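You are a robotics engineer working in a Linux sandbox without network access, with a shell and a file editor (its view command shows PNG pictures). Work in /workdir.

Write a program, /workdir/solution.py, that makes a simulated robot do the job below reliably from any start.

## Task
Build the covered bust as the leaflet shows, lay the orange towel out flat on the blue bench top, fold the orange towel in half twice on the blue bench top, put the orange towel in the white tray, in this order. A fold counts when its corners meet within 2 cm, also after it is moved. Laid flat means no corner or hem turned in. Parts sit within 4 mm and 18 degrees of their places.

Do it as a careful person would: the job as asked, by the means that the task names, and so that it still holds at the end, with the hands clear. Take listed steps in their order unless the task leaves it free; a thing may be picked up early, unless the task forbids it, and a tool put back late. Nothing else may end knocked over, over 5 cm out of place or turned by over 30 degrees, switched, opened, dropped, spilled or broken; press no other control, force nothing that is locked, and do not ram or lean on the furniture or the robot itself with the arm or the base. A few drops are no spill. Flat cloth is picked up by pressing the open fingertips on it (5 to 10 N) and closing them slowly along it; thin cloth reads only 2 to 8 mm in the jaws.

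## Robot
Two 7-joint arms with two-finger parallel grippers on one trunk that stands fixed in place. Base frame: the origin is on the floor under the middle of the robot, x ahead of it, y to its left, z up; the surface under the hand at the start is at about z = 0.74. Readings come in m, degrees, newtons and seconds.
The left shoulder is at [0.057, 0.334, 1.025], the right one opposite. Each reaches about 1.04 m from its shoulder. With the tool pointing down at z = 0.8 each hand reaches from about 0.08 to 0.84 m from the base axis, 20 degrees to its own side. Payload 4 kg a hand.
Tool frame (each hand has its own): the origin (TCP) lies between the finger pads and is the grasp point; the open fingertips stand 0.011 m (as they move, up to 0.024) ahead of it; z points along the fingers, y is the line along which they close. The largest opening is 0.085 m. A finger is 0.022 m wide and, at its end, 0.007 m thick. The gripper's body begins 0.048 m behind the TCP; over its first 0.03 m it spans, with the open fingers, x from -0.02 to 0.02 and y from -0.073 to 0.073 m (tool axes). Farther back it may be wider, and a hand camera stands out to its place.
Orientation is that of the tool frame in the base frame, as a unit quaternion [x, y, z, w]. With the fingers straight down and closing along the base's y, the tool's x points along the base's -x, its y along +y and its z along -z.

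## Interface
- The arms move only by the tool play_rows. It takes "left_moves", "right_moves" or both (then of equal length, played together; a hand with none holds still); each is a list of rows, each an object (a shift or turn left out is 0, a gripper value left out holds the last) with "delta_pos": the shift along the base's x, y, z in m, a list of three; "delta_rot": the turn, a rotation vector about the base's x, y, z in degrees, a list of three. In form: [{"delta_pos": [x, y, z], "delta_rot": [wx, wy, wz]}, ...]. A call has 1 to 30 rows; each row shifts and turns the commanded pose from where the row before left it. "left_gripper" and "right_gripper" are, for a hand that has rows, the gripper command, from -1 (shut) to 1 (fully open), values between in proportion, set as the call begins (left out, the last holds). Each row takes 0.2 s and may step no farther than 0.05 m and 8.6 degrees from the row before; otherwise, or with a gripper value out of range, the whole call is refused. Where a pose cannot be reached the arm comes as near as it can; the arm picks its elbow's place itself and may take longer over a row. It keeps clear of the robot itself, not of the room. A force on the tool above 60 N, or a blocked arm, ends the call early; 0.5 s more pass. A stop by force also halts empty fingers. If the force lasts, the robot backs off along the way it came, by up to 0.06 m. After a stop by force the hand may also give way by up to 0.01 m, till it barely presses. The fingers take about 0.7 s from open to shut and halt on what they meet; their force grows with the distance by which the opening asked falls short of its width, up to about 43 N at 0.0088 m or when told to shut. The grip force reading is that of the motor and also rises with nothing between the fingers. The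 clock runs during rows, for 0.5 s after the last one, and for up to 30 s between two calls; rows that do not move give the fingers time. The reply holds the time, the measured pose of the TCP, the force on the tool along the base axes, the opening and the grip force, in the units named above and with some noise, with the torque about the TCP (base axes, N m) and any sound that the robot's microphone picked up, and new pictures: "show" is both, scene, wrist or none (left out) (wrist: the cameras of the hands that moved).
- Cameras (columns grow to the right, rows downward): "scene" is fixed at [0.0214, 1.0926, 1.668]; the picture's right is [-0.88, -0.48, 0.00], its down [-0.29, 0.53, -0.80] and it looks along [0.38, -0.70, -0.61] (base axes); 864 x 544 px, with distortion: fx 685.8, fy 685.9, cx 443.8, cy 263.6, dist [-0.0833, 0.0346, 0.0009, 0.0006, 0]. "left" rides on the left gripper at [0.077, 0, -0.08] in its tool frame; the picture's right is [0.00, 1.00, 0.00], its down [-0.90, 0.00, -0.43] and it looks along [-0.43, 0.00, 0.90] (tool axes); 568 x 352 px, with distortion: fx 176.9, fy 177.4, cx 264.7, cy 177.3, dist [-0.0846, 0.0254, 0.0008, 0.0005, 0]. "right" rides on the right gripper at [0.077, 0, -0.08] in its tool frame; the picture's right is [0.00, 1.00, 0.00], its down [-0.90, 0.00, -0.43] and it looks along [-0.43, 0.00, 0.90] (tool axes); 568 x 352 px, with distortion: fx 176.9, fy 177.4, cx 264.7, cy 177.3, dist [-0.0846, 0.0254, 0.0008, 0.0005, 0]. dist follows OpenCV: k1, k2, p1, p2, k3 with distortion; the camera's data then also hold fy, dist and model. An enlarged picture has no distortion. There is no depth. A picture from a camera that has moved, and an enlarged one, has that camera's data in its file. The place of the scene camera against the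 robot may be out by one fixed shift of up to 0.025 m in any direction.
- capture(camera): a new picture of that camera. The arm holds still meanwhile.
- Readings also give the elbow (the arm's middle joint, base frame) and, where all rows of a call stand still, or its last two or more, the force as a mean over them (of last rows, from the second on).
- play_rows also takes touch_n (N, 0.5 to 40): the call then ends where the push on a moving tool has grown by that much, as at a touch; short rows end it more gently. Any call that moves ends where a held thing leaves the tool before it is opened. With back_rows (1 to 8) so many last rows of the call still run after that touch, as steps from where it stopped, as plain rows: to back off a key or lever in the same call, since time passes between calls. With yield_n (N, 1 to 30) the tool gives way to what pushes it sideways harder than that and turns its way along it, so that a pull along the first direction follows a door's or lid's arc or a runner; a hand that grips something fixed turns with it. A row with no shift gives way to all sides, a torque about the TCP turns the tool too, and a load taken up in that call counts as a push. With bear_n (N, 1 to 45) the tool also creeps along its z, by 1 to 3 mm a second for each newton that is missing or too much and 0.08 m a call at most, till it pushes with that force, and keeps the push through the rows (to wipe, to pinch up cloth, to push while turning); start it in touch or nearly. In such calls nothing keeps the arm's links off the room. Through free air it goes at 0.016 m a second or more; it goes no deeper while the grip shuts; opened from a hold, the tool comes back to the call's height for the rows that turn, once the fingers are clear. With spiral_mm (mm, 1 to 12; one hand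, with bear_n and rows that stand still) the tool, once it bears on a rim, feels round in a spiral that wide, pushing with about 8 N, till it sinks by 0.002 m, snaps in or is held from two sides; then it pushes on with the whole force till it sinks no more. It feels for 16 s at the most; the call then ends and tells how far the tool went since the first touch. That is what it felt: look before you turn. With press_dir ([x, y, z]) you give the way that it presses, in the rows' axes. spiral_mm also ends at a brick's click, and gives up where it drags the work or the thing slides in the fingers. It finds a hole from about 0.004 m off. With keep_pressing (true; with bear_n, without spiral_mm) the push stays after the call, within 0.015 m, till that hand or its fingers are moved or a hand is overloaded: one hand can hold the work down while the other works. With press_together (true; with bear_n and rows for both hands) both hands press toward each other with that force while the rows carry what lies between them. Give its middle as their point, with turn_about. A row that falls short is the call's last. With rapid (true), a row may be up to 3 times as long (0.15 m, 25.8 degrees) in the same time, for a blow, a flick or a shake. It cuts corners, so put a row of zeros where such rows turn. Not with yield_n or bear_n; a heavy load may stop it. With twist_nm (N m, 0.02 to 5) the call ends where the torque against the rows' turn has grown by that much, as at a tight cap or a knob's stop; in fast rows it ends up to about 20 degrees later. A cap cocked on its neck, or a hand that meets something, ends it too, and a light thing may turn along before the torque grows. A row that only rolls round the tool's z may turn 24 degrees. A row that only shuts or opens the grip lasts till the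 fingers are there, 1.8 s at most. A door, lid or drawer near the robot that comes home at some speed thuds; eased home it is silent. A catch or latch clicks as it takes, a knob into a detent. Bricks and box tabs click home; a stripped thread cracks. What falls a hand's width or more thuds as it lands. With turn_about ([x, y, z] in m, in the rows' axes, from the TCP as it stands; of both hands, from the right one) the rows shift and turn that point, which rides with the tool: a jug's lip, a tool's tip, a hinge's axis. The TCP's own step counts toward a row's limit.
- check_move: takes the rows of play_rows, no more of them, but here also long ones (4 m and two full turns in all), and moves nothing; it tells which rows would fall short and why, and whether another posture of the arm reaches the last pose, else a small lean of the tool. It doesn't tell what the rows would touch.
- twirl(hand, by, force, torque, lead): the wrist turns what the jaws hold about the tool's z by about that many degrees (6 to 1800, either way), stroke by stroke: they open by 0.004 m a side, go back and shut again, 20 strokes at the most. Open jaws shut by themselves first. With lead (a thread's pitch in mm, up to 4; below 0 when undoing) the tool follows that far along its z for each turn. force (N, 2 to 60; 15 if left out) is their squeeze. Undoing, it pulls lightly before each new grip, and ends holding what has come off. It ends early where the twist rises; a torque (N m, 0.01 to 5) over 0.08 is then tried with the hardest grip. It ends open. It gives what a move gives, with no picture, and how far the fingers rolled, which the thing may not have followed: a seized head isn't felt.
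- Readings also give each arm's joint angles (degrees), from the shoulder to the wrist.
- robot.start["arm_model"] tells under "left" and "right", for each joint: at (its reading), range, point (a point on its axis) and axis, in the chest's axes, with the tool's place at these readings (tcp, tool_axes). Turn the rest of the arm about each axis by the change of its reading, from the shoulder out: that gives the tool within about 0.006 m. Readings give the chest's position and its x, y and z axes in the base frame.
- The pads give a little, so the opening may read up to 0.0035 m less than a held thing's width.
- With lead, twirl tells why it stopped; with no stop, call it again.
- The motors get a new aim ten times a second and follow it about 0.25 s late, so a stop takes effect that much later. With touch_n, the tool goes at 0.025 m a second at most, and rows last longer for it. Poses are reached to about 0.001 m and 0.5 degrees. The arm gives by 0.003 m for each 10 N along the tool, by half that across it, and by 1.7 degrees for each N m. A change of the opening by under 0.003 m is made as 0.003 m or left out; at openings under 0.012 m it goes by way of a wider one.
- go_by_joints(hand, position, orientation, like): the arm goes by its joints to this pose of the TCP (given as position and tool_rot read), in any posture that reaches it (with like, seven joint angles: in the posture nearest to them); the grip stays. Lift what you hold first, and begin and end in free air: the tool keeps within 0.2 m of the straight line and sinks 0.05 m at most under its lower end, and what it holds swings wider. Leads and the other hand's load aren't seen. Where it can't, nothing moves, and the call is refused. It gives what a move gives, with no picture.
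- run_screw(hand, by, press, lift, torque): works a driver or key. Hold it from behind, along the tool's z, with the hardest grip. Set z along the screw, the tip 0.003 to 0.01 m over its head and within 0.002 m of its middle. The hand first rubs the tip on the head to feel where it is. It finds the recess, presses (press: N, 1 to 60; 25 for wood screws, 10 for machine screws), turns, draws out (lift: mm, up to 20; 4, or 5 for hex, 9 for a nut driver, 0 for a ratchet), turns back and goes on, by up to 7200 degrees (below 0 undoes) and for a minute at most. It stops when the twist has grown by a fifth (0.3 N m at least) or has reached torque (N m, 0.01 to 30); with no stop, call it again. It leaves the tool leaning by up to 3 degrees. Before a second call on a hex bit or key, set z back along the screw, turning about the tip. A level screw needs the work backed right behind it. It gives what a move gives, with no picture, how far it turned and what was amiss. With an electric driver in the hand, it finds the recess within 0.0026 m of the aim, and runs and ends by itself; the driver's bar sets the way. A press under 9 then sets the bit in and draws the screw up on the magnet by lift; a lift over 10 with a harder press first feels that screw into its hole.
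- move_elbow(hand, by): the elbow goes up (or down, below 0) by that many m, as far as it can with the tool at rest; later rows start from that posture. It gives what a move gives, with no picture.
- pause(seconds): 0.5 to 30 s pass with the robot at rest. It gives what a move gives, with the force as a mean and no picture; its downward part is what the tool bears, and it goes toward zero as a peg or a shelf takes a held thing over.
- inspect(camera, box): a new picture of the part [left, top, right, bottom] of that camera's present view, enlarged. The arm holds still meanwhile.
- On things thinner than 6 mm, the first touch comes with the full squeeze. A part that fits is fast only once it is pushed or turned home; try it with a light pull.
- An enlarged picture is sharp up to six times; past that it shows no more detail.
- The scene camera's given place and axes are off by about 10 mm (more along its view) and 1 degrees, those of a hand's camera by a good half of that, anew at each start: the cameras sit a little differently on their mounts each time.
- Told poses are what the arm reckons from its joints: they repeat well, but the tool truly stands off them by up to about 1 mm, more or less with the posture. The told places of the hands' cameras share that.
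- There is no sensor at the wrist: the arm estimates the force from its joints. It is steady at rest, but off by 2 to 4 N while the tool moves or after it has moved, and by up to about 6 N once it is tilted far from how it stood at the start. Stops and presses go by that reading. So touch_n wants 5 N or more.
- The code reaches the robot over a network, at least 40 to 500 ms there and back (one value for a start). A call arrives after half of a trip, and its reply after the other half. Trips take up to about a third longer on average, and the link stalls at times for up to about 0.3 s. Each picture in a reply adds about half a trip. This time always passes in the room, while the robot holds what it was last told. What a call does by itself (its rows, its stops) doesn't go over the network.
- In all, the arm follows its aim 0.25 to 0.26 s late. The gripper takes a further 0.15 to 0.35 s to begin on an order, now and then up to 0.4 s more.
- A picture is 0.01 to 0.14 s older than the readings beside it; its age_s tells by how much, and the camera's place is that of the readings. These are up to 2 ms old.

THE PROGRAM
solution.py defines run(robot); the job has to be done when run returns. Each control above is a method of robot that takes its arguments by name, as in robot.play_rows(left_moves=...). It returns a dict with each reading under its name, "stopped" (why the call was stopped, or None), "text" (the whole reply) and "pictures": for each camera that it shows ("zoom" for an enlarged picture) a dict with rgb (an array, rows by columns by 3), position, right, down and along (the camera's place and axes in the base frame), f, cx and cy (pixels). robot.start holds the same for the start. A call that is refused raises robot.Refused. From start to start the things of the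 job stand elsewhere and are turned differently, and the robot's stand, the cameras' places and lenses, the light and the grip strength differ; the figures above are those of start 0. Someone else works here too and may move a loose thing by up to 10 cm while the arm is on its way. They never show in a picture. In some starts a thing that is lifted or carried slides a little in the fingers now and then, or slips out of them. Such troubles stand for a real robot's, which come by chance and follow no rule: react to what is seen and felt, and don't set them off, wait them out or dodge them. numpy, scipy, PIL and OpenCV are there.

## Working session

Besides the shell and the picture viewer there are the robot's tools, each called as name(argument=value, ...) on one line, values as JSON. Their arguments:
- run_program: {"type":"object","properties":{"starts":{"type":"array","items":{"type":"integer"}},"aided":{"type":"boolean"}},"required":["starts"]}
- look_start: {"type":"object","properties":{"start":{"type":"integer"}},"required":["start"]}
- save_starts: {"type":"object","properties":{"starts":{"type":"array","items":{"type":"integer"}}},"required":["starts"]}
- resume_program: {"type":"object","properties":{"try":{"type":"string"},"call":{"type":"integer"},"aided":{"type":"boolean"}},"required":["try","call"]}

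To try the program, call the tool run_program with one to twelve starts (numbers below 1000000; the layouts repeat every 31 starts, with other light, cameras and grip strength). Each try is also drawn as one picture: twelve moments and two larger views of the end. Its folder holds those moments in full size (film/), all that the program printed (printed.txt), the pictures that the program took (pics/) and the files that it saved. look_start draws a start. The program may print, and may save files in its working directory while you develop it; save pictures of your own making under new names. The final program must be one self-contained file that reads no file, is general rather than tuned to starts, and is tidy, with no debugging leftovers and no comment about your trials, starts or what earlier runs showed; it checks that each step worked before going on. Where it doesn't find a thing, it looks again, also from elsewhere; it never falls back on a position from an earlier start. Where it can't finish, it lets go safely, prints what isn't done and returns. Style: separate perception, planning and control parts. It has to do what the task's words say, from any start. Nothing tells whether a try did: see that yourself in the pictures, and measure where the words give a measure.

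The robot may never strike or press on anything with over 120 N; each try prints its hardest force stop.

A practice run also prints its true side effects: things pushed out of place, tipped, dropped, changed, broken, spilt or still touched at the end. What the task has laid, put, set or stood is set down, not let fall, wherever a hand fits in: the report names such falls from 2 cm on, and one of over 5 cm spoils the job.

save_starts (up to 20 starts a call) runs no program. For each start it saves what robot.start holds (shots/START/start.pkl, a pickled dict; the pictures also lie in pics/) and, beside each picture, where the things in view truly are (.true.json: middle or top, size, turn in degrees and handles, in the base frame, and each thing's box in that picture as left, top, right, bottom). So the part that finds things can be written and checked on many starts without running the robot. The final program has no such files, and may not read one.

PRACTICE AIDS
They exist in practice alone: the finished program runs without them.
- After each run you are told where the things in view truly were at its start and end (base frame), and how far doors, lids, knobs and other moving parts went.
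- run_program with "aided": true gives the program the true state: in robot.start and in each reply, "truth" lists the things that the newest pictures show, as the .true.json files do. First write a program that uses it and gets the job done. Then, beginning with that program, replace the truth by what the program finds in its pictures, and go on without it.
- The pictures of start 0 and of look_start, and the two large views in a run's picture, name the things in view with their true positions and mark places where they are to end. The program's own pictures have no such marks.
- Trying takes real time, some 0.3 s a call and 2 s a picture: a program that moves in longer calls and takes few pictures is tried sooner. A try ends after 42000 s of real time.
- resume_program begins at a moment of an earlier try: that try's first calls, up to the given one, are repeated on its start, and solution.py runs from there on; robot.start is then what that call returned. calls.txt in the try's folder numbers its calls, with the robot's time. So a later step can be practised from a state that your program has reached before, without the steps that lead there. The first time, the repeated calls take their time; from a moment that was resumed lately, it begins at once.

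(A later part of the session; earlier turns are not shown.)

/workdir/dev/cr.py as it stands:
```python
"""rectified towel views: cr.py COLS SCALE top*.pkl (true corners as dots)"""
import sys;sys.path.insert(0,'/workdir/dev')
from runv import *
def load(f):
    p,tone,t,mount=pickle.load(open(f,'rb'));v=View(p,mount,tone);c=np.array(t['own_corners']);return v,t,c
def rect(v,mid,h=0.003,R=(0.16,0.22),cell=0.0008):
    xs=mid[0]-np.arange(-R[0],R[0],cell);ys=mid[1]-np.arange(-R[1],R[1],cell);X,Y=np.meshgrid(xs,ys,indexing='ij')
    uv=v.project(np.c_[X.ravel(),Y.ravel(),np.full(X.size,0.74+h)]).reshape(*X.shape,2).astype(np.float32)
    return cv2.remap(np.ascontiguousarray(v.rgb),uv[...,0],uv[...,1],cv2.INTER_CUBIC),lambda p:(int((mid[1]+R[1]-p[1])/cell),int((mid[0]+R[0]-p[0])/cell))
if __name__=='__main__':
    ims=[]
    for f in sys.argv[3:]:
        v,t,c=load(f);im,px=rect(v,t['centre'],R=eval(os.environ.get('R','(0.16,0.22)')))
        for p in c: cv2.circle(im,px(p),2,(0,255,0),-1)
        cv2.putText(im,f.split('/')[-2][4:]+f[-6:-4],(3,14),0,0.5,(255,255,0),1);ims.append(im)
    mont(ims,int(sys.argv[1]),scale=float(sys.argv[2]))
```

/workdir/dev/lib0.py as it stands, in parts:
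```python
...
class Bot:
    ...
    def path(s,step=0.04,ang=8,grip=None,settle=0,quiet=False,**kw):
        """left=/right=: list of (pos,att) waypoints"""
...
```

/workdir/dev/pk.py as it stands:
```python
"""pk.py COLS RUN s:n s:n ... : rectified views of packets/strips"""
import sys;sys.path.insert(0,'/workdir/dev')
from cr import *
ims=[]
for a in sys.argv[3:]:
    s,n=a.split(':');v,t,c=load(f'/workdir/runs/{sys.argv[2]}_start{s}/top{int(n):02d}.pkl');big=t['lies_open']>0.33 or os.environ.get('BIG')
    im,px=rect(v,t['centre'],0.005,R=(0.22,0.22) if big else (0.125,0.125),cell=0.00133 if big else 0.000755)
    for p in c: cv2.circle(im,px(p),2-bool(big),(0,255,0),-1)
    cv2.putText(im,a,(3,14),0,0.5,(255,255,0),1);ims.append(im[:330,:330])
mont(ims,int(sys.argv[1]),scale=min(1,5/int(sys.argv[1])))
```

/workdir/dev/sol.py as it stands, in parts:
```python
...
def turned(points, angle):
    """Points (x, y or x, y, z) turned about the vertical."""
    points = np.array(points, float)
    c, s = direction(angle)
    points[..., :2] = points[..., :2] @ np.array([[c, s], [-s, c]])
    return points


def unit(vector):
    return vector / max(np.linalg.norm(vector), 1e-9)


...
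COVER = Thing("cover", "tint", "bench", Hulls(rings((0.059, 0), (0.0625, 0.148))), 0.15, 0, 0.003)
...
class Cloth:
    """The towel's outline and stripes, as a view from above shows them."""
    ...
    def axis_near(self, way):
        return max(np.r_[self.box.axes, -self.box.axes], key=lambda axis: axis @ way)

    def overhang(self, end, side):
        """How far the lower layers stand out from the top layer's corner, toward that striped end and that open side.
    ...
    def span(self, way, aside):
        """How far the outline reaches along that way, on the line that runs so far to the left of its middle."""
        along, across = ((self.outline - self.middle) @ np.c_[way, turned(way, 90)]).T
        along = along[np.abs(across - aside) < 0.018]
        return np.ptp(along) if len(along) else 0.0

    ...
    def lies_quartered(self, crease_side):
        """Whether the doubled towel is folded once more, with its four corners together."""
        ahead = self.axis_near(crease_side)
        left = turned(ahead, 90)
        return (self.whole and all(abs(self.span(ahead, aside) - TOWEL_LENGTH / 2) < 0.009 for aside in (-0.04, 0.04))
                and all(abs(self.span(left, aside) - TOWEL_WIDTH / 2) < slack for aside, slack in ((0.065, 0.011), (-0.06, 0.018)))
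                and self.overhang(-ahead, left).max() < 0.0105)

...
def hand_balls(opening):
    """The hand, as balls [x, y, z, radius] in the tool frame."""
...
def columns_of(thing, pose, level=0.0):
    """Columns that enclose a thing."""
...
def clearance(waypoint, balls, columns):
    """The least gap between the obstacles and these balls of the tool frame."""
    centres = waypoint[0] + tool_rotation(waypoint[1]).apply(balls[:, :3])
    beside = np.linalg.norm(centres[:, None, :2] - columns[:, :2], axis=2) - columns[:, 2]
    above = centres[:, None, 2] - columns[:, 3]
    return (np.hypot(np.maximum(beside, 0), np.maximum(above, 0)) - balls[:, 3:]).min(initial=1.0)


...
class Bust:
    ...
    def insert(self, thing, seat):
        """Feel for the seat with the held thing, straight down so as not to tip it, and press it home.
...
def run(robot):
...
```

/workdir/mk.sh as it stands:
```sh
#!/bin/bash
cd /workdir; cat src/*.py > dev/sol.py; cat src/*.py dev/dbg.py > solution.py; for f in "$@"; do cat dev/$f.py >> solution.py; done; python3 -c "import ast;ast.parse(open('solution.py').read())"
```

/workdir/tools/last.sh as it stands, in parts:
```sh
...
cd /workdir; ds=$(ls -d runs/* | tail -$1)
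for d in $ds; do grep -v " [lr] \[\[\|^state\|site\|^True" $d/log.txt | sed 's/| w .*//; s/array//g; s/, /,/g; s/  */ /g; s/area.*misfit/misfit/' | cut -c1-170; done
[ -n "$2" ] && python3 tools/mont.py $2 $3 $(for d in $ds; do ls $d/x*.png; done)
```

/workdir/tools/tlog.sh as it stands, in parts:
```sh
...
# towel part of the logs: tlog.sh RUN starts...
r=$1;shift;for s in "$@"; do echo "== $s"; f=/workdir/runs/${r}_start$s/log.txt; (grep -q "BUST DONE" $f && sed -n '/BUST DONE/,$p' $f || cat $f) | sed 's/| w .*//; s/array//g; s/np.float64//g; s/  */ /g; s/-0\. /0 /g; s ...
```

View /workdir/view/a.png

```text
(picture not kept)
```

```bash
cd /workdir && for s in 0 1 2 3 5 7 9 12 13 24 27 29; do grep "NEAR\|MOVED\|STOP\|SHORT" runs/106_start$s/log.txt | sed "s/^ */s$s /; s/array//g; s/  */ /g; s/'//g; s/right hand out of reach, approached as far as the arm can/R/; s/left hand out of reach, approached as far as the arm can/L/; s/(1 is at the shoulder)//" | cut -c1-175 | head -12; done
```

```text
s0 STOP 127.4 stopped in row 17 (left hand): the force on the tool changed by as much as was asked
s1 STOP 208.0 stopped in row 17 (left hand): the force on the tool changed by as much as was asked
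s1 STOP 212.0 stopped in row 8 (left hand): the force on the tool changed by as much as was asked
s1 STOP 216.2 stopped in row 10 (left hand): the force on the tool changed by as much as was asked
s1 STOP 219.9 stopped in row 7 (left hand): the force on the tool changed by as much as was asked
s1 STOP 223.9 stopped in row 8 (left hand): the force on the tool changed by as much as was asked
s1 STOP 228.1 stopped in row 9 (left hand): the force on the tool changed by as much as was asked
s1 STOP 232.4 stopped in row 9 (left hand): the force on the tool changed by as much as was asked
s1 STOP 236.2 stopped in row 7 (left hand): the force on the tool changed by as much as was asked
s1 STOP 240.6 stopped in row 10 (left hand): the force on the tool changed by as much as was asked
s1 STOP 244.8 stopped in row 9 (left hand): the force on the tool changed by as much as was asked
s1 STOP 248.6 stopped in row 7 (left hand): the force on the tool changed by as much as was asked
s1 STOP 253.3 stopped in row 11 (left hand): the force on the tool changed by as much as was asked
s2 STOP 101.9 stopped in row 18 (left hand): the force on the tool changed by as much as was asked
s2 STOP 108.8 stopped in row 7 (left hand): the force on the tool changed by as much as was asked
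s2 STOP 114.8 stopped in row 13 (left hand): the force on the tool changed by as much as was asked
s2 STOP 120.5 stopped in row 12 (left hand): the force on the tool changed by as much as was asked
s2 NEAR #210 left 0 at [698.7 -13.1 853.1] [143.8 18.5 -16.3] [fold_and_stow, see, view_from_above, follow]
s2 SHORT L: row 2 (row 2: joint 4 at its end ; short by 0.005 m and 0.0 degrees)
s2 STOP 707.1 stopped in row 10 (left hand): the held thing left the tool
s2 MOVED #371 white tray [ 0. -2. 0.] (([ 380.3, 329.7, 1090.4]), ([90., -0., 0.])) (([ 549. , -380.8, 822.9]), ([-180., 0., 1.]))
s2 NEAR #401 left -3 at [707.2 -67.5 873.7] [90.4 19.8 -2.6] [fold_and_stow, see, view_from_above, follow]
s2 NEAR #459 left 2 at [712.4 -57.1 874. ] [90. 19.5 -4.6] [fold_and_stow, see, view_from_above, follow]
s2 STOP 927.1 stopped in row 3 (right hand): the held thing left the tool
s2 NEAR #530 left 1 at [710.9 -59.3 873.9] [89.9 19.3 -4.8] [fold_and_stow, see, view_from_above, follow]
s3 STOP 190.3 stopped in row 7 (left hand): the held thing left the tool
s3 NEAR #318 right 0 at [ 499.3 -269.6 870.2] [-180. -0.1 0.1] [fold_and_stow, see, view_from_above, follow]
s3 NEAR #338 right 1 at [ 674.1 -199.7 873. ] [90.3 0.2 -0.1] [fold_and_stow, see, view_from_above, follow]
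s3 NEAR #357 right 2 at [ 672.3 -220.2 872. ] [89.7 -0.2 0. ] [fold_and_stow, see, view_from_above, follow]
s3 NEAR #431 right 2 at [ 667.8 -265.9 871.6] [-90.3 -0. -0.2] [fold_and_stow, see, view_from_above, follow]
s3 NEAR #488 right 2 at [ 578.3 -329. 1031.7] [-30. -0. 0.] [stow, find_tray, survey, follow]
s3 NEAR #497 right 1 at [ 573.5 -317.3 1031.6] [-37.3 1.2 0. ] [stow, find_tray, survey, follow]
s3 NEAR #524 right -9 at [ 515.7 -320.9 1024.6] [157.5 13.1 -0.1] [stow, find_tray, survey, follow]
s3 NEAR #533 right -4 at [ 509.5 -323.1 1021.6] [-165.6 14.4 -1.7] [stow, find_tray, survey, follow]
s3 NEAR #550 right -27 at [ 709.6 -474.6 938.6] [-90. 14.8 0. ] [run, fold_and_stow, stow, follow]
s3 NEAR #551 right -45 at [ 495.3 -474.5 773.4] [-89.7 14.9 0.1] [run, fold_and_stow, stow, follow]
s3 NEAR #552 right -50 at [ 491.2 -474.4 777. ] [-89.6 15.4 -0.1] [fold_and_stow, stow, let_go, follow]
s5 STOP 85.9 stopped in row 4 (left hand): the held thing left the tool
s5 STOP 166.2 stopped in row 17 (left hand): the force on the tool changed by as much as was asked
s5 NEAR #191 left 1 at [708.8 -10.7 872.5] [-93. 6.7 -0.5] [fold_and_stow, see, view_from_above, follow]
s5 NEAR #228 left -1 at [711.2 35.6 873.5] [90. 14.9 2.5] [fold_and_stow, see, view_from_above, follow]
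s5 SHORT R: row 10 (row 10: joint 4 at its end ; short by 0.009 m and 0.0 degrees)
s5 NEAR #248 right -2 at [702.4 110.1 851.1] [-0.5 3.3 16.5] [fold_and_stow, see, view_from_above, follow]
s7 STOP 154.3 stopped in row 23 (left hand): the force on the tool changed by as much as was asked
s7 STOP 195.6 stopped in row 17 (left hand): the force on the tool changed by as much as was asked
s7 STOP 285.6 stopped in row 17 (left hand): the force on the tool changed by as much as was asked
s7 STOP 290.4 stopped in row 8 (left hand): the force on the tool changed by as much as was asked
s7 STOP 295.2 stopped in row 8 (left hand): the force on the tool changed by as much as was asked
s7 STOP 299.9 stopped in row 7 (left hand): the force on the tool changed by as much as was asked
s7 STOP 304.6 stopped in row 8 (left hand): the force on the tool changed by as much as was asked
s7 STOP 309.2 stopped in row 8 (left hand): the force on the tool changed by as much as was asked
s7 STOP 313.9 stopped in row 8 (left hand): the force on the tool changed by as much as was asked
s7 STOP 318.1 stopped in row 5 (left hand): the force on the tool changed by as much as was asked
s7 STOP 323.2 stopped in row 10 (left hand): the force on the tool changed by as much as was asked
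s7 STOP 517.8 stopped in row 14 (right hand): the held thing left the tool
s9 NEAR #196 left 3 at [719.2 87. 852.6] [140.9 19.7 -15.1] [fold_and_stow, see, view_from_above, follow]
s9 MOVED #301 white tray [ 0. -3. 0.] (([ 344.9, 401.2, 1089.5]), ([90., 0., 0.])) (([ 548.4, -281.4, 825.5]), ([-180., 0., 0.]))
s9 NEAR #391 left -2 at [716.8 -2.4 874.6] [-91.8 11.8 0.2] [fold_and_stow, see, view_from_above, follow]
s9 NEAR #535 left 2 at [714.3 36.5 872. ] [90.1 6.1 -1.6] [fold_and_stow, see, view_from_above, follow]
s12 MOVED #425 clear dust cover [32. 16. 17.] (([521.9, 239.9, 769.6]), ([58., 4., 7.])) (([457. , -67.9, 770.2]), ([-126., 0., -0.]))
s12 MOVED #426 clear dust cover [-27. -14. -16.] (([527.4, 239.8, 764.7]), ([59., 6., 8.])) (([457.1, -67.6, 764.8]), ([-125., 0., 0.]))
s12 MOVED #427 clear dust cover [-2. 0. -1.] (([523.4, 242.6, 765.1]), ([59., 5., 7.])) (([453.3, -64.3, 765.9]), ([-125., -0., 0.]))
s13 STOP 132.9 stopped in row 16 (left hand): the force on the tool changed by as much as was asked
s13 STOP 140.5 stopped in row 23 (left hand): the force on the tool changed by as much as was asked
s13 STOP 299.9 stopped in row 8 (left hand): the held thing left the tool
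s27 NEAR #231 left 1 at [637.1 37.9 874.7] [-94.2 2.9 23.9] [fold_and_stow, see, view_from_above, follow]
s29 STOP 138.5 stopped in row 18 (left hand): the force on the tool changed by as much as was asked
s29 STOP 200.6 stopped in row 8 (left hand): the force on the tool changed by as much as was asked
s29 STOP 297.4 stopped in row 8 (left hand): the force on the tool changed by as much as was asked
s29 STOP 369.7 stopped in row 22 (left hand): the force on the tool changed by as much as was asked
s29 NEAR #259 right -0 at [ 598.9 -277.9 870.5] [-179.8 1.2 -4.8] [fold_and_stow, see, view_from_above, follow]
s29 SHORT L: row 2 (row 2: joint 4 at its end ; short by 0.01 m and 0.0 degrees)
s29 SHORT R: row 2 (row 2: joint 4 at its end ; short by 0.008 m and 0.0 degrees)
s29 SHORT L: row 1 (row 1: joint 4 at its end ; short by 0.004 m and 0.0 degrees)
s29 NEAR #367 left -6 at [742.9 70.9 770. ] [-89.7 15.1 19.9] [<genexpr>, lay_by_hem, lay, follow]
s29 NEAR #368 left -7 at [743.2 71.7 773. ] [-89.8 15.2 19.8] [lay_by_hem, lay, let_go, follow]
s29 NEAR #369 left -7 at [743.2 71.7 773. ] [-89.8 15.2 19.8] [lay_by_hem, lay, let_go, follow]
s29 SHORT L: row 2 (row 2: joint 4 at its end ; short by 0.008 m and 0.0 degrees)
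```

```bash
cd /workdir && for a in 0:8 7:4 7:12 12:14 13:13 27:3 29:6 0:13 12:4 24:3 2:10 3:10 5:9 9:11 9:15 12:22 24:17 27:12; do s=${a%:*}; echo -n "$a "; grep -A3 "VIEW${a#*:} " runs/106_start$s/log.txt | grep "pinched" | sed "s/.*pinched//; s/| w.*F/F/; s/array//g; s/  */ /g; s/[()',]//g" | tr '\n' ' '; grep "VIEW$((${a#*:}+1)) " runs/106_start$s/log.txt | sed 's/.*VIEW[0-9]* //; s/ open.*//; s/, /,/g'; done; for s in 7 12 29 3; do grep "MOVED.*cover" runs/106_start$s/log.txt | head -3| sed "s/^ */s$s /; s/array//g; s/  */ /g" | cut -c1-200; done; grep -B6 -A3 "MOVED.*cover" runs/106_start7/log.txt | cut -c1-200 | head -30
```

```text
0:8  [left [90.1 0.  0. ] 2.3 right [-89.9 0.  0. ] 2.3] F [-0.5 -1.4 8.1] j7 60 [[387,-161,1],[384,-152,2],[359,222,1],[434,131,1]]
7:4  [left [86.5 0.  0. ] 2.9 right [-93.5 0.  0. ] 2.0] F [0.7 -1.0 6.6] j7 45 [[509,-52,8],[527,-30,5],[356,241,7],[417,262,1]]
7:12  [left [91.4 0.  0. ] 2.3 right [-88.6 0.  0. ] 2.9] F [-0.6 -0.6 6.7] j7 10 [[298,219,9],[295,208,-9],[335,-162,1],[330,-155,5]]
12:14  [left [90.8 0.  0. ] 2.9 right [-89.2 0.  0. ] 3.2] F [-0.8 -0.7 7.2] j7 103 [[343,-165,1],[340,-159,1],[296,212,-13],[287,203,-9]]
13:13  [left [89. 0. 0.] 1.9 right [-91. 0. 0.] 1.9] F [-1.0 -2.4 7.0] j7 60 [[382,-168,1],[384,-149,5],[357,223,5],[352,203,-13]]
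27:3  [left [88.9 0.  0. ] 2.8 right [-91.1 0.  0. ] 2.4] F [0.2 0.1 7.1] j7 40 [[309,224,1],[281,191,-13],[350,-177,1],[334,-146,6]]
29:6  [left [90.3 0.  0. ] 2.8 right [-89.7 0.  0. ] 2.0] F [-0.9 -2.1 6.8] j7 55 [[445,217,-16],[444,198,-12],[507,-166,8],[498,-145,13]]
0:13  [left [89.6 0.  0. ] 2.3 right [-90.4 0.  0. ] 2.3] F [0.1 -0.3 6.9] j7 57 [[386,-162,2],[386,-161,1],[346,213,-14],[339,206,11]]
12:4  [left [89.7 0.  0. ] 2.5 right [-90.3 0.  0. ] 2.9] F [0.2 0.9 7.1] j7 46 [[337,-162,1],[335,-160,6],[289,210,-12],[295,209,-15]]
24:3  [left [90.4 0.  0. ] 2.4 right [-89.6 0.  0. ] 3.1] F [1.3 0.3 6.4] j7 67 [[394,211,-16],[390,204,-9],[441,-165,2],[438,-161,2]]
2:10  [left [90. 0. 0.] 3.2 right [-90. 0. 0.] 2.9] F [-0.2 -0.9 6.8] j7 42 [[441,-163,5],[441,-159,12],[388,208,3],[391,206,-8]]
3:10  [left [90.4 0.  0. ] 2.4 right [-89.6 0.  0. ] 2.4] F [1.0 -0.1 7.0] j7 44 [[384,-163,5],[388,-161,2],[344,211,-13],[337,207,14]]
5:9  [left [85.2 0.  0. ] 2.8 right [-94.8 0.  0. ] 2.8] F [-0.3 1.4 6.7] j7 63 [[385,209,-4],[403,209,-14],[434,-162,1],[436,-160,3]]
9:11  [left [91.2 0.  0. ] 2.2 right [-88.8 0.  0. ] 2.2] F [1.4 -1.9 6.9] j7 50 [[434,-162,2],[436,-160,1],[395,213,-13],[392,207,16]]
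9:15  [left [90.2 0.  0. ] 2.2 right [-89.8 0.  0. ] 3.0] F [2.6 -1.2 7.5] j7 75 [[385,210,7],[397,211,-13],[434,-162,1],[434,-159,3]]
12:22  [left [92.3 0.  0. ] 2.9 right [-87.7 0.  0. ] 2.9] F [0.1 0.3 6.7] j7 100 [[340,-164,4],[342,-157,1],[292,213,-13],[287,208,-8]]
24:17  [left [91.7 0.  0. ] 2.4 right [-88.3 0.  0. ] 2.4] F [0.3 1.4 6.6] j7 57 [[394,212,-15],[391,205,-11],[435,-166,2],[437,-161,1]]
27:12  [left [90.6 0.  0. ] 2.4 right [-89.4 0.  0. ] 2.8] F [0.8 1.1 6.6] j7 55 [[288,210,-2],[288,205,11],[344,-165,3],[348,-162,1]]
s7 MOVED #492 clear dust cover [13. 17. 3.] (([590.9, 199.1, 776.3]), ([270., 3., 13.])) (([ 597.6, -156.6, 768.3]), ([-90., -0., -0.]))
s7 MOVED #494 clear dust cover [3. 3. 2.] (([591.3, 201.7, 831.7]), ([271., 16., -17.])) (([ 598. , -155.7, 829.1]), ([-90., -0., -0.]))
s12 MOVED #425 clear dust cover [32. 16. 17.] (([521.9, 239.9, 769.6]), ([58., 4., 7.])) (([457. , -67.9, 770.2]), ([-126., 0., -0.]))
s12 MOVED #426 clear dust cover [-27. -14. -16.] (([527.4, 239.8, 764.7]), ([59., 6., 8.])) (([457.1, -67.6, 764.8]), ([-125., 0., 0.]))
s12 MOVED #427 clear dust cover [-2. 0. -1.] (([523.4, 242.6, 765.1]), ([59., 5., 7.])) (([453.3, -64.3, 765.9]), ([-125., -0., 0.]))
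s29 MOVED #552 clear dust cover [ 3. -1. 0.] (([ 380.2, 330.2, 1090.7]), ([90., 7., 3.])) (([ 784.6, -268.7, 827.2]), ([-90., 0., 0.]))
#459 t945 trailed right True 0.0023 | w 85.1 F [-0.3, 0.5, 0.7] j7 124
#463 t955 VIEW17 [[343, -136, 7], [434, -30, 18], [493, 200, 14], [478, 186, 1]] open 0.47 top 24 area 0.45 whole True misfit 18 sides [153.9 377.3 133.7 312. ]
#463 t955 pairs [(0.33, [382, -141, 469, 74], 0)] | w 85.1 F [-0.9, -1.2, -0.3] j7 -5
#472 t971 pinched [('left', array([246.6,  -0. ,  -0. ]), 2.9), ('right', array([-114.4,   -0. ,   -0. ]), 2.9)] | w 2.9 F [-3.6, 0.1, 7.3] j7 -42
#490 t1000 stretched 0.360 | w 2.9 F [-0.4, -4.9, -0.7] j7 -62
  NEAR #492 left -26 at [585.3 198.7 775.1] [-89.8  12.1  -9. ] ['<genexpr>', 'lay_by_hem', 'lay', 'follow']
  MOVED #492 clear dust cover [13. 17.  3.] (array([590.9, 199.1, 776.3]), array([270.,   3.,  13.])) (array([ 597.6, -156.6,  768.3]), array([-90.,  -0.,  -0.]))
#492 t1010 laid inward [1. 0.] outward (1, 0) True | w 2.9 F [-9.0, -11.7, 8.4] j7 -28
  NEAR #493 left -26 at [590.9 199.1 776.3] [-89.1  16.7 -17.3] ['lay_by_hem', 'lay', 'let_go', 'follow']
  NEAR #494 left -26 at [590.9 199.1 776.3] [-89.1  16.7 -17.3] ['lay_by_hem', 'lay', 'let_go', 'follow']
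  MOVED #494 clear dust cover [3. 3. 2.] (array([591.3, 201.7, 831.7]), array([271.,  16., -17.])) (array([ 598. , -155.7,  829.1]), array([-90.,  -0.,  -0.]))
  NEAR #495 left -2 at [591.3 201.7 873.8] [-89.9  15.5 -19.7] ['fold_and_stow', 'see', 'view_from_above', 'follow']
#496 t1018 VIEW18 [[600, -163, 7], [490, 53, 1], [533, 289, 2], [344, 87, 3]] open 0.67 top 26 area 0.66 whole True misfit 20 sides [135.3 277.  361.7 352.2]
#496 t1018 pairs [(0.64, [380, 71, 547, 251], 1), (0.63, [380, 70, 547, 251], 1)] | w 85.1 F [-0.4, 1.1, 0.0] j7 -0
```

```bash
cd /workdir && BIG=1 python3 dev/pk.py 8 106 1:3 1:4 1:5 1:6 1:7 1:8 1:10 1:11 1:12 1:13 2:3 2:4 2:5 29:11 29:12 29:13 29:14 29:15 29:16 29:18 29:19 29:20 29:22 29:24 9:3 9:4 9:6 9:7 9:8 9:9 9:10 9:11; grep -A2 "VIEW7 " runs/106_start1/log.txt | cut -c1-200;  grep -A2 "VIEW4 " runs/106_start2/log.txt | cut -c1-200; grep -A12 "VIEW11 " runs/106_start5/log.txt | cut -c1-220;  grep -A6 "VIEW12 " runs/106_start2/log.txt | cut -c1-200
```

```text
#283 t435 VIEW7 [[333, -17, -9], [569, -71, 1], [620, -378, 12], [351, -387, -5]] open 0.96 top 16 area 0.95 whole True misfit 42 sides [265.7 377.6 269.4 368.9]
#289 t449 ironed 3 [ 2.   4.4  0.9 42.5] | w 0.0 F [-1.8, 0.3, -0.1] j7 -8
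#291 t453 VIEW8 [[444, 85, 1], [666, 23, 1], [707, -197, 7], [535, -2, 5]] open 0.52 top 41 area 0.35 whole False misfit 37 sides [247.5 328.4  55.3 281.1]
#203 t392 VIEW4 [[713, -383, 1], [439, -383, 4], [440, -14, 1], [701, -20, 18]] open 0.98 top 18 area 0.99 whole True misfit 8 sides [270.6 373.5 272.1 376.6]
#209 t406 ironed 3 [2.3 5.8 5.1 8.2] | w 0.0 F [-1.3, -1.2, 0.0] j7 17
  NEAR #210 left 0 at [698.7 -13.1 853.1] [143.8  18.5 -16.3] ['fold_and_stow', 'see', 'view_from_above', 'follow']
#309 t644 VIEW11 [[417, -163, 8], [431, -166, 21], [411, -161, 1], [411, -160, 2]] open 0.27 top 21 SPREAD 29 area 0.26 whole True misfit 9 sides [142.1 187.1 142.2 186.5]
#309 t644 QUARTERED | w 85.3 F [1.0, 1.3, 0.2] j7 91
#309 t644 SLIDE [(array([0.1, 0. ]), 88.74553954601288), (array([-0.1,  0. ]), 0)] | w 85.3 F [1.0, 1.3, 0.2] j7 91
#319 t666 VIEW12 [[483, -196, 8], [493, -187, 21], [476, -198, 1], [475, -198, 2]] open 0.27 top 21 SPREAD 28 area 0.25 whole True misfit 11 sides [197.5 133.2 173.9 143.5]
#319 t666 QUARTERED | w 85.3 F [0.6, 1.2, 0.3] j7 91
#319 t666 SLIDE [(array([0.1, 0. ]), 41.74276351928711), (array([-0.1,  0. ]), 0)] | w 85.3 F [0.6, 1.2, 0.3] j7 91
#329 t686 VIEW13 [[508, -178, 1], [512, -167, 16], [475, -193, 1], [475, -192, 3]] open 0.25 top 16 SPREAD 48 area 0.23 whole True misfit 26 sides [190.4 161.  124.2 163.2]
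#329 t686 pairs [] | w 85.3 F [0.5, 0.1, 0.1] j7 91
#340 t704 pinched [('right', array([-63.5,   0. ,  -0. ]), 0.0)] | w 85.3 F [0.2, 0.7, 0.0] j7 90
#347 t716 VIEW14 [[307, -209, -739], [314, -195, -739], [489, -194, -719], [382, -197, -736]] open 0.25 top -689 area 0.00 whole False misfit inf sides [0. 0. 0. 0.]
#380 t753 VIEW15 [[307, -209, -739], [314, -195, -739], [489, -194, -719], [382, -197, -736]] open 0.25 top -689 area 0.00 whole False misfit inf sides [0. 0. 0. 0.]
#413 t788 VIEW16 [[307, -209, -739], [314, -195, -739], [489, -194, -719], [382, -197, -736]] open 0.25 top -689 area 0.01 whole True misfit inf sides [12.9 61.  12.9 61. ]
#446 t824 VIEW17 [[307, -209, -739], [314, -195, -739], [489, -194, -719], [382, -197, -736]] open 0.25 top -689 area 0.00 whole False misfit inf sides [0. 0. 0. 0.]
#319 t640 VIEW12 [[442, -171, 2], [441, -168, 9], [443, -166, 9], [447, -173, 11]] open 0.26 top 17 SPREAD 10 area 0.26 whole True misfit 5 sides [142.1 185.4 139.5 186.6]
#319 t640 QUARTERED | w 85.1 F [-0.4, -0.5, 0.2] j7 91
#319 t640 SLIDE [(array([0., 0.]), 79.5922966003418), (array([-0.1,  0. ]), 0)] | w 85.1 F [-0.4, -0.5, 0.2] j7 91
#329 t663 VIEW13 [[554, -154, 2], [550, -153, 9], [550, -150, 9], [557, -150, 11]] open 0.27 top 15 SPREAD 10 area 0.26 whole True misfit 6 sides [186.8 141.7 186.9 140. ]
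#329 t663 QUARTERED | w 85.1 F [-0.9, -1.1, 0.4] j7 91
#329 t663 SLIDE [(array([-0.,  0.]), 11.97607421875)] | w 85.1 F [-0.9, -1.1, 0.4] j7 91
#338 t682 VIEW14 [[561, -144, 2], [557, -143, 9], [557, -140, 9], [564, -139, 11]] open 0.26 top 15 SPREAD 11 area 0.26 whole True misfit 6 sides [188.2 141.8 186.6 139.6]
```

View /workdir/view/a.png

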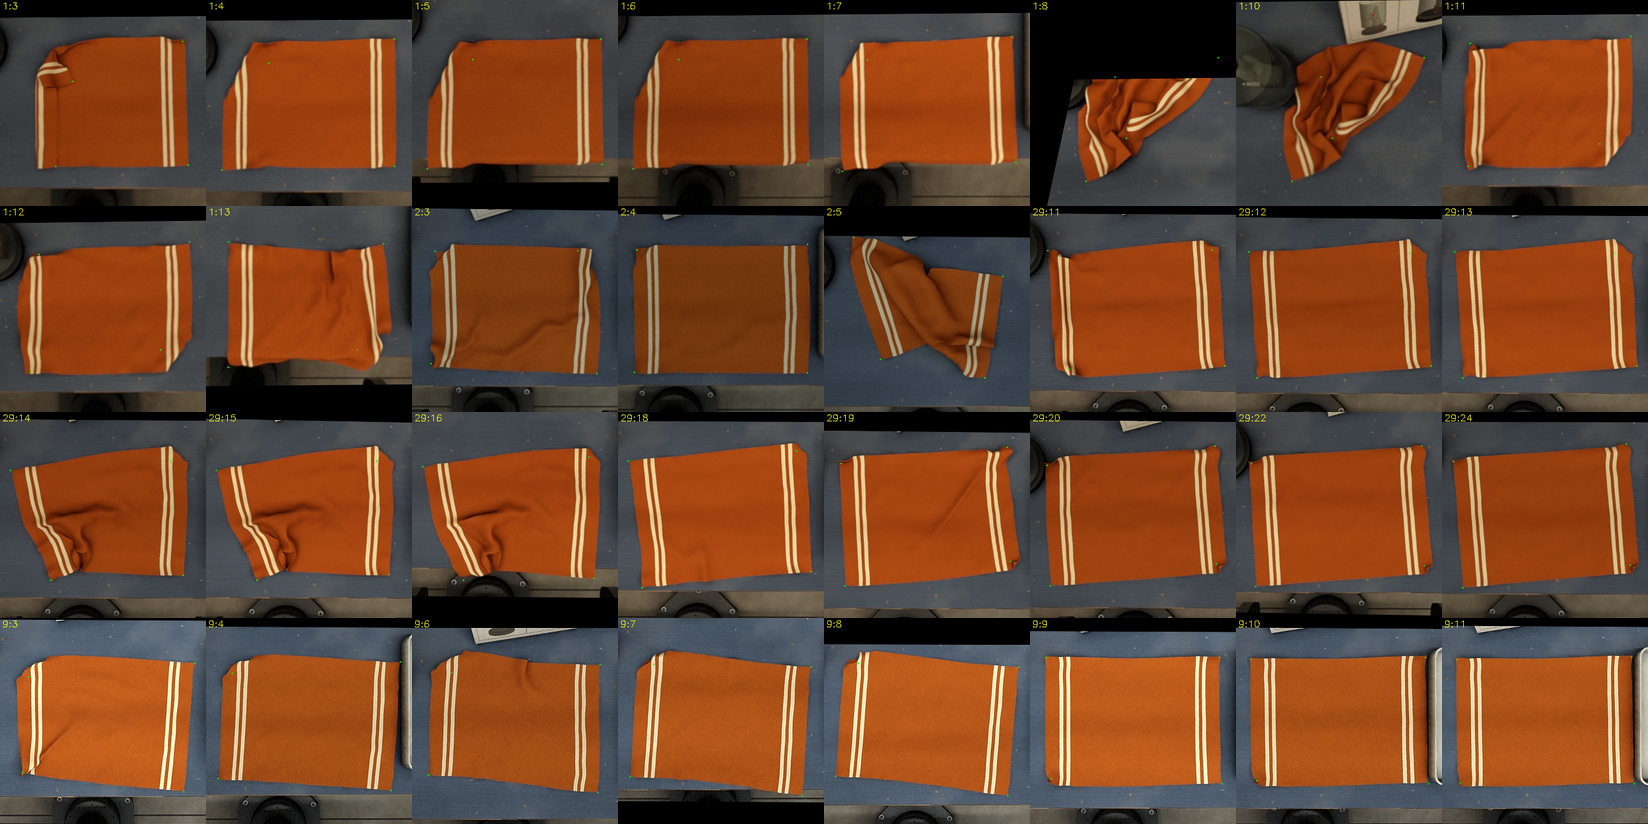

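```bash
cd /workdir && cat > tools/acts.py <<'E'
"""acts.py RUN... : what each remedy does to a nearly open towel"""
import sys,re,glob,subprocess,collections
T=collections.defaultdict(list)
for r in sys.argv[1:]:
    ss=[d.split('start')[1] for d in glob.glob(f'/workdir/runs/{r}_start*')]
    for l in subprocess.run(['python3','/workdir/tools/brief.py',r,*ss],capture_output=True,text=True).stdout.split('\n'):
        steps=[]
        for t in l.split()[1:]:
            if m:=re.match(r'\d+:(\d+)(?:/(\w+?))?([SP]\d+)?(cut)?$',t):
                if not m[4]: steps.append([int(m[1]),int(m[2]) if m[2] and m[2].isdigit() else 99,[]])
            elif steps: steps[-1][2].append(t)
        for k,((a,m,act),(a2,m2,act2)) in enumerate(zip(steps,steps[1:])):
            act=[x for x in act if re.match(r'(d\d|i\d|L|S|Lf|Sf|T)$',x)]
            if not act: continue
            x=act[0];x='i' if x[0]=='i' else x
            cls='<40' if a<40 else '<60' if a<60 else '<84' if a<84 else 'hem' if a<95 and m<12 or a<=88 else 'm<=10' if m<=10 else 'm<=18' if m<=18 else 'big'
            T[cls,x].append(('F1' in act2,a2>=96 and m2<=14,a2>=84,a2<a-6,a2))
for k in sorted(T):
    v=T[k];n=len(v)
    if n>2: print(*k,f'n={n}',*[f'{t} {100*sum(x[i] for x in v)/n:.0f}' for i,t in enumerate(('flat','near','open','worse'))],f'mean {sum(x[4] for x in v)/n:.0f}')
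E
python3 tools/acts.py 087 106
```

```text
<40 L n=14 flat 0 near 0 open 7 worse 0 mean 56
<40 Lf n=16 flat 0 near 6 open 12 worse 0 mean 56
<40 S n=5 flat 0 near 0 open 0 worse 0 mean 58
<40 T n=104 flat 0 near 0 open 0 worse 0 mean 43
<60 L n=62 flat 0 near 6 open 13 worse 0 mean 61
<60 Lf n=67 flat 12 near 22 open 36 worse 1 mean 74
<60 S n=23 flat 4 near 13 open 61 worse 0 mean 82
<60 Sf n=6 flat 0 near 0 open 50 worse 0 mean 69
<60 T n=74 flat 0 near 0 open 0 worse 42 mean 46
<84 L n=11 flat 18 near 45 open 73 worse 0 mean 89
<84 Lf n=40 flat 20 near 42 open 72 worse 8 mean 89
<84 S n=22 flat 0 near 14 open 64 worse 14 mean 86
<84 Sf n=3 flat 0 near 0 open 67 worse 33 mean 79
<84 T n=15 flat 0 near 0 open 0 worse 93 mean 47
big L n=3 flat 0 near 0 open 100 worse 67 mean 90
big Lf n=4 flat 50 near 100 open 100 worse 0 mean 98
big d0 n=5 flat 20 near 20 open 100 worse 0 mean 95
big d1 n=8 flat 0 near 0 open 100 worse 0 mean 93
big d2 n=12 flat 0 near 0 open 92 worse 8 mean 94
big d3 n=15 flat 0 near 7 open 100 worse 0 mean 95
big i n=44 flat 0 near 2 open 89 worse 18 mean 90
hem L n=5 flat 0 near 0 open 100 worse 0 mean 91
hem Lf n=13 flat 15 near 54 open 100 worse 0 mean 95
hem d0 n=15 flat 0 near 13 open 100 worse 0 mean 91
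hem d1 n=16 flat 6 near 38 open 100 worse 0 mean 93
hem d2 n=19 flat 0 near 11 open 100 worse 0 mean 92
hem d3 n=21 flat 5 near 14 open 100 worse 0 mean 92
hem i n=26 flat 0 near 0 open 88 worse 4 mean 86
m<=10 L n=3 flat 0 near 67 open 100 worse 0 mean 96
m<=10 Lf n=11 flat 27 near 64 open 100 worse 0 mean 97
m<=10 T n=4 flat 0 near 0 open 0 worse 100 mean 38
m<=10 d0 n=3 flat 33 near 100 open 100 worse 0 mean 99
m<=10 d1 n=16 flat 31 near 88 open 100 worse 0 mean 97
m<=10 d2 n=28 flat 32 near 96 open 100 worse 0 mean 99
m<=10 d3 n=12 flat 25 near 75 open 100 worse 0 mean 97
m<=10 i n=26 flat 35 near 65 open 88 worse 15 mean 93
m<=18 Lf n=12 flat 33 near 75 open 100 worse 0 mean 97
m<=18 d0 n=6 flat 50 near 83 open 100 worse 0 mean 99
m<=18 d1 n=12 flat 8 near 58 open 100 worse 0 mean 97
m<=18 d2 n=35 flat 9 near 66 open 100 worse 0 mean 98
m<=18 d3 n=21 flat 0 near 57 open 100 worse 0 mean 96
m<=18 i n=60 flat 18 near 52 open 93 worse 13 mean 94
```

```bash
cd /workdir && grep -h " site " runs/106_*/log.txt | sed 's/.*site (//; s/np.float64//g; s/| w.*//' | cut -c1-40 | tr '\n' ' '; echo; grep -B4 -A5 "MOVED #425" runs/106_start12/log.txt | sed 's/array//g; s/  */ /g' | cut -c1-220; cat > /tmp/a.py <<'E'
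import sys;sys.path.insert(0,'/workdir/dev')
from cr import *
c=columns_of(COVER,np.array([.615,.29,0]),0.014);print(c)
for w in [(np.array([.5219,.2399,.7696]),np.array([58,4,7.])),(np.array([.5219,.2399,.7696]),np.array([58,0,0.]))]:
    print(clearance(w,hand_balls(0.038),c))
for s in(0,2,3,5,7,9,12,24,27):
    for f in sorted(glob.glob(f'/workdir/runs/106_start{s}/top*.pkl')):
        v,t,c=load(f);d=np.linalg.norm(c[:,None]-c,axis=2)
        if d.max()>0.05 or c[0,2]<0.7: continue
        mid=np.array(t['centre'][:2]);tray=mid[1]<-0.28
        cl=Cloth(v,mid,0.007+0.004*tray);off=c[:,:2].mean(0)-mid;cs=-turned(unit(off),36)
        ahead=cl.axis_near(cs);left=turned(ahead,90)
        print(s,f[-6:-4],f'S{1000*d.max():.0f} 2D {1000*np.linalg.norm(c[:,None,:2]-c[:,:2],axis=2).max():.0f}',cl.lies_quartered(cs),np.round(1000*np.r_[[cl.span(ahead,a)-.1875 for a in(-.04,.04)],[cl.span(left,a)-.137 for a in(.065,-.06)],cl.overhang(-ahead,left)],0))
E
./mk.sh d1; python3 /tmp/a.py
```

```text
(0.3595), (-0.02999999999999975))  (0.359), (-0.17999999999999988))  (0.309), (-0.02999999999999975))  (0.3565), (0.020000000000000295))  (0.41200000000000003), (-0.1799999999999 (0.40900000000000003), (0.02000000000000 (0.31), (-0.12999999999999984))  (0.45999999999999996), (-0.0999999999999 (0.359), (-0.0899999999999998))  (0.40850000000000003), (-0.0799999999999 (0.309), (0.020000000000000295))  (0.41000000000000003), (-0.0799999999999 
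#413 t910 pinched [('left', ([221.7, -0. , -0. ]), 2.9)] | w 2.9 F [-1.9, 1.4, 6.6] j7 -21
#417 t927 trailed left True 0.0029 | w 2.9 F [-0.5, -1.4, 2.7] j7 43
#421 t935 VIEW19 [[472, -79, 2], [491, -55, 9], [551, 247, 7], [348, 207, 1]] open 0.43 top 41 area 0.42 whole True misfit 45 sides [122.6 346.6 121.3 359.5]
#421 t935 pairs [(0.45, [513, 253, 442, -57], 0), (0.4, [401, -37, 513, 253], 0)] | w 84.7 F [0.0, -0.6, 0.3] j7 -21
 MOVED #425 clear dust cover [32. 16. 17.] (([521.9, 239.9, 769.6]), ([58., 4., 7.])) (([457. , -67.9, 770.2]), ([-126., 0., -0.]))
 MOVED #426 clear dust cover [-27. -14. -16.] (([527.4, 239.8, 764.7]), ([59., 6., 8.])) (([457.1, -67.6, 764.8]), ([-125., 0., 0.]))
 MOVED #427 clear dust cover [-2. 0. -1.] (([523.4, 242.6, 765.1]), ([59., 5., 7.])) (([453.3, -64.3, 765.9]), ([-125., -0., 0.]))
#430 t954 pinched [('left', ([58.6, 4.2, 6.8]), 2.9), ('right', ([-125.6, -0. , -0. ]), 2.1)] | w 2.9 F [-0.4, -1.4, 6.2] j7 132
#439 t970 stretched 0.373 | w 2.9 F [-0.2, -3.1, -0.8] j7 81
#441 t979 laid inward [-1. 0.] outward (1, 0) True | w 2.9 F [-0.6, -0.1, 3.0] j7 97
[[0.615  0.29   0.0645 0.902 ]
 [0.615  0.29   0.014  0.924 ]]
0.009014639074323736
-0.0037757359921574557
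0 15 S11 2D 11 True [ 3.  1.  0.  7. -2.  7.]
0 16 S10 2D 10 True [ 3.  1.  1.  5. -1.  6.]
0 17 S7 2D 7 True [ 2.  2.  1. -1.  3. -1.]
2 12 S10 2D 8 True [ 0.  1.  4.  7. -1. 10.]
2 13 S10 2D 8 True [ 1.  2.  5.  6. -2. 10.]
2 14 S11 2D 8 True [ 2.  2.  5.  6. -2. 10.]
3 12 S10 2D 10 True [-0. -0.  1.  7. -2.  9.]
3 13 S10 2D 9 True [ 0.  1.  1.  6. -1.  8.]
3 14 S9 2D 8 True [-1. -1.  1.  6. -2.  7.]
3 15 S29 2D 29 False [-0.  2. 14.  2. 19.  4.]
5 11 S29 2D 21 True [ 2.  2.  6.  7. -2. 10.]
5 12 S28 2D 21 True [ 4. -3.  6. -1. -1.  8.]
5 13 S48 2D 45 False [-10. -36.  24.   5.  -1.  24.]
7 16 S22 2D 21 False [ 3.  5.  1. 10. 17.  7.]
9 13 S20 2D 15 False [-1.  1.  6.  5. -2. 12.]
9 17 S23 2D 18 False [ 0. -1. 10.  7. -1. 20.]
9 18 S18 2D 15 True [-0. -0.  5.  6.  1.  3.]
12 26 S19 2D 17 False [-14.  -2.   6.   3.  -4.  17.]
24 19 S21 2D 19 True [ 5.  5.  6.  6. -2.  6.]
24 20 S21 2D 19 True [ 6.  4.  6.  4. -1.  6.]
24 21 S21 2D 19 True [ 3.  0.  6.  6. -1.  4.]
24 22 S45 2D 44 True [ 1.  2. 10.  4.  3.  2.]
27 14 S13 2D 12 True [-0. -0.  2.  4.  1. -1.]
27 15 S11 2D 11 True [ 1.  2.  0.  6. -1.  5.]
27 16 S9 2D 8 True [1. 3. 2. 1. 2. 1.]
```

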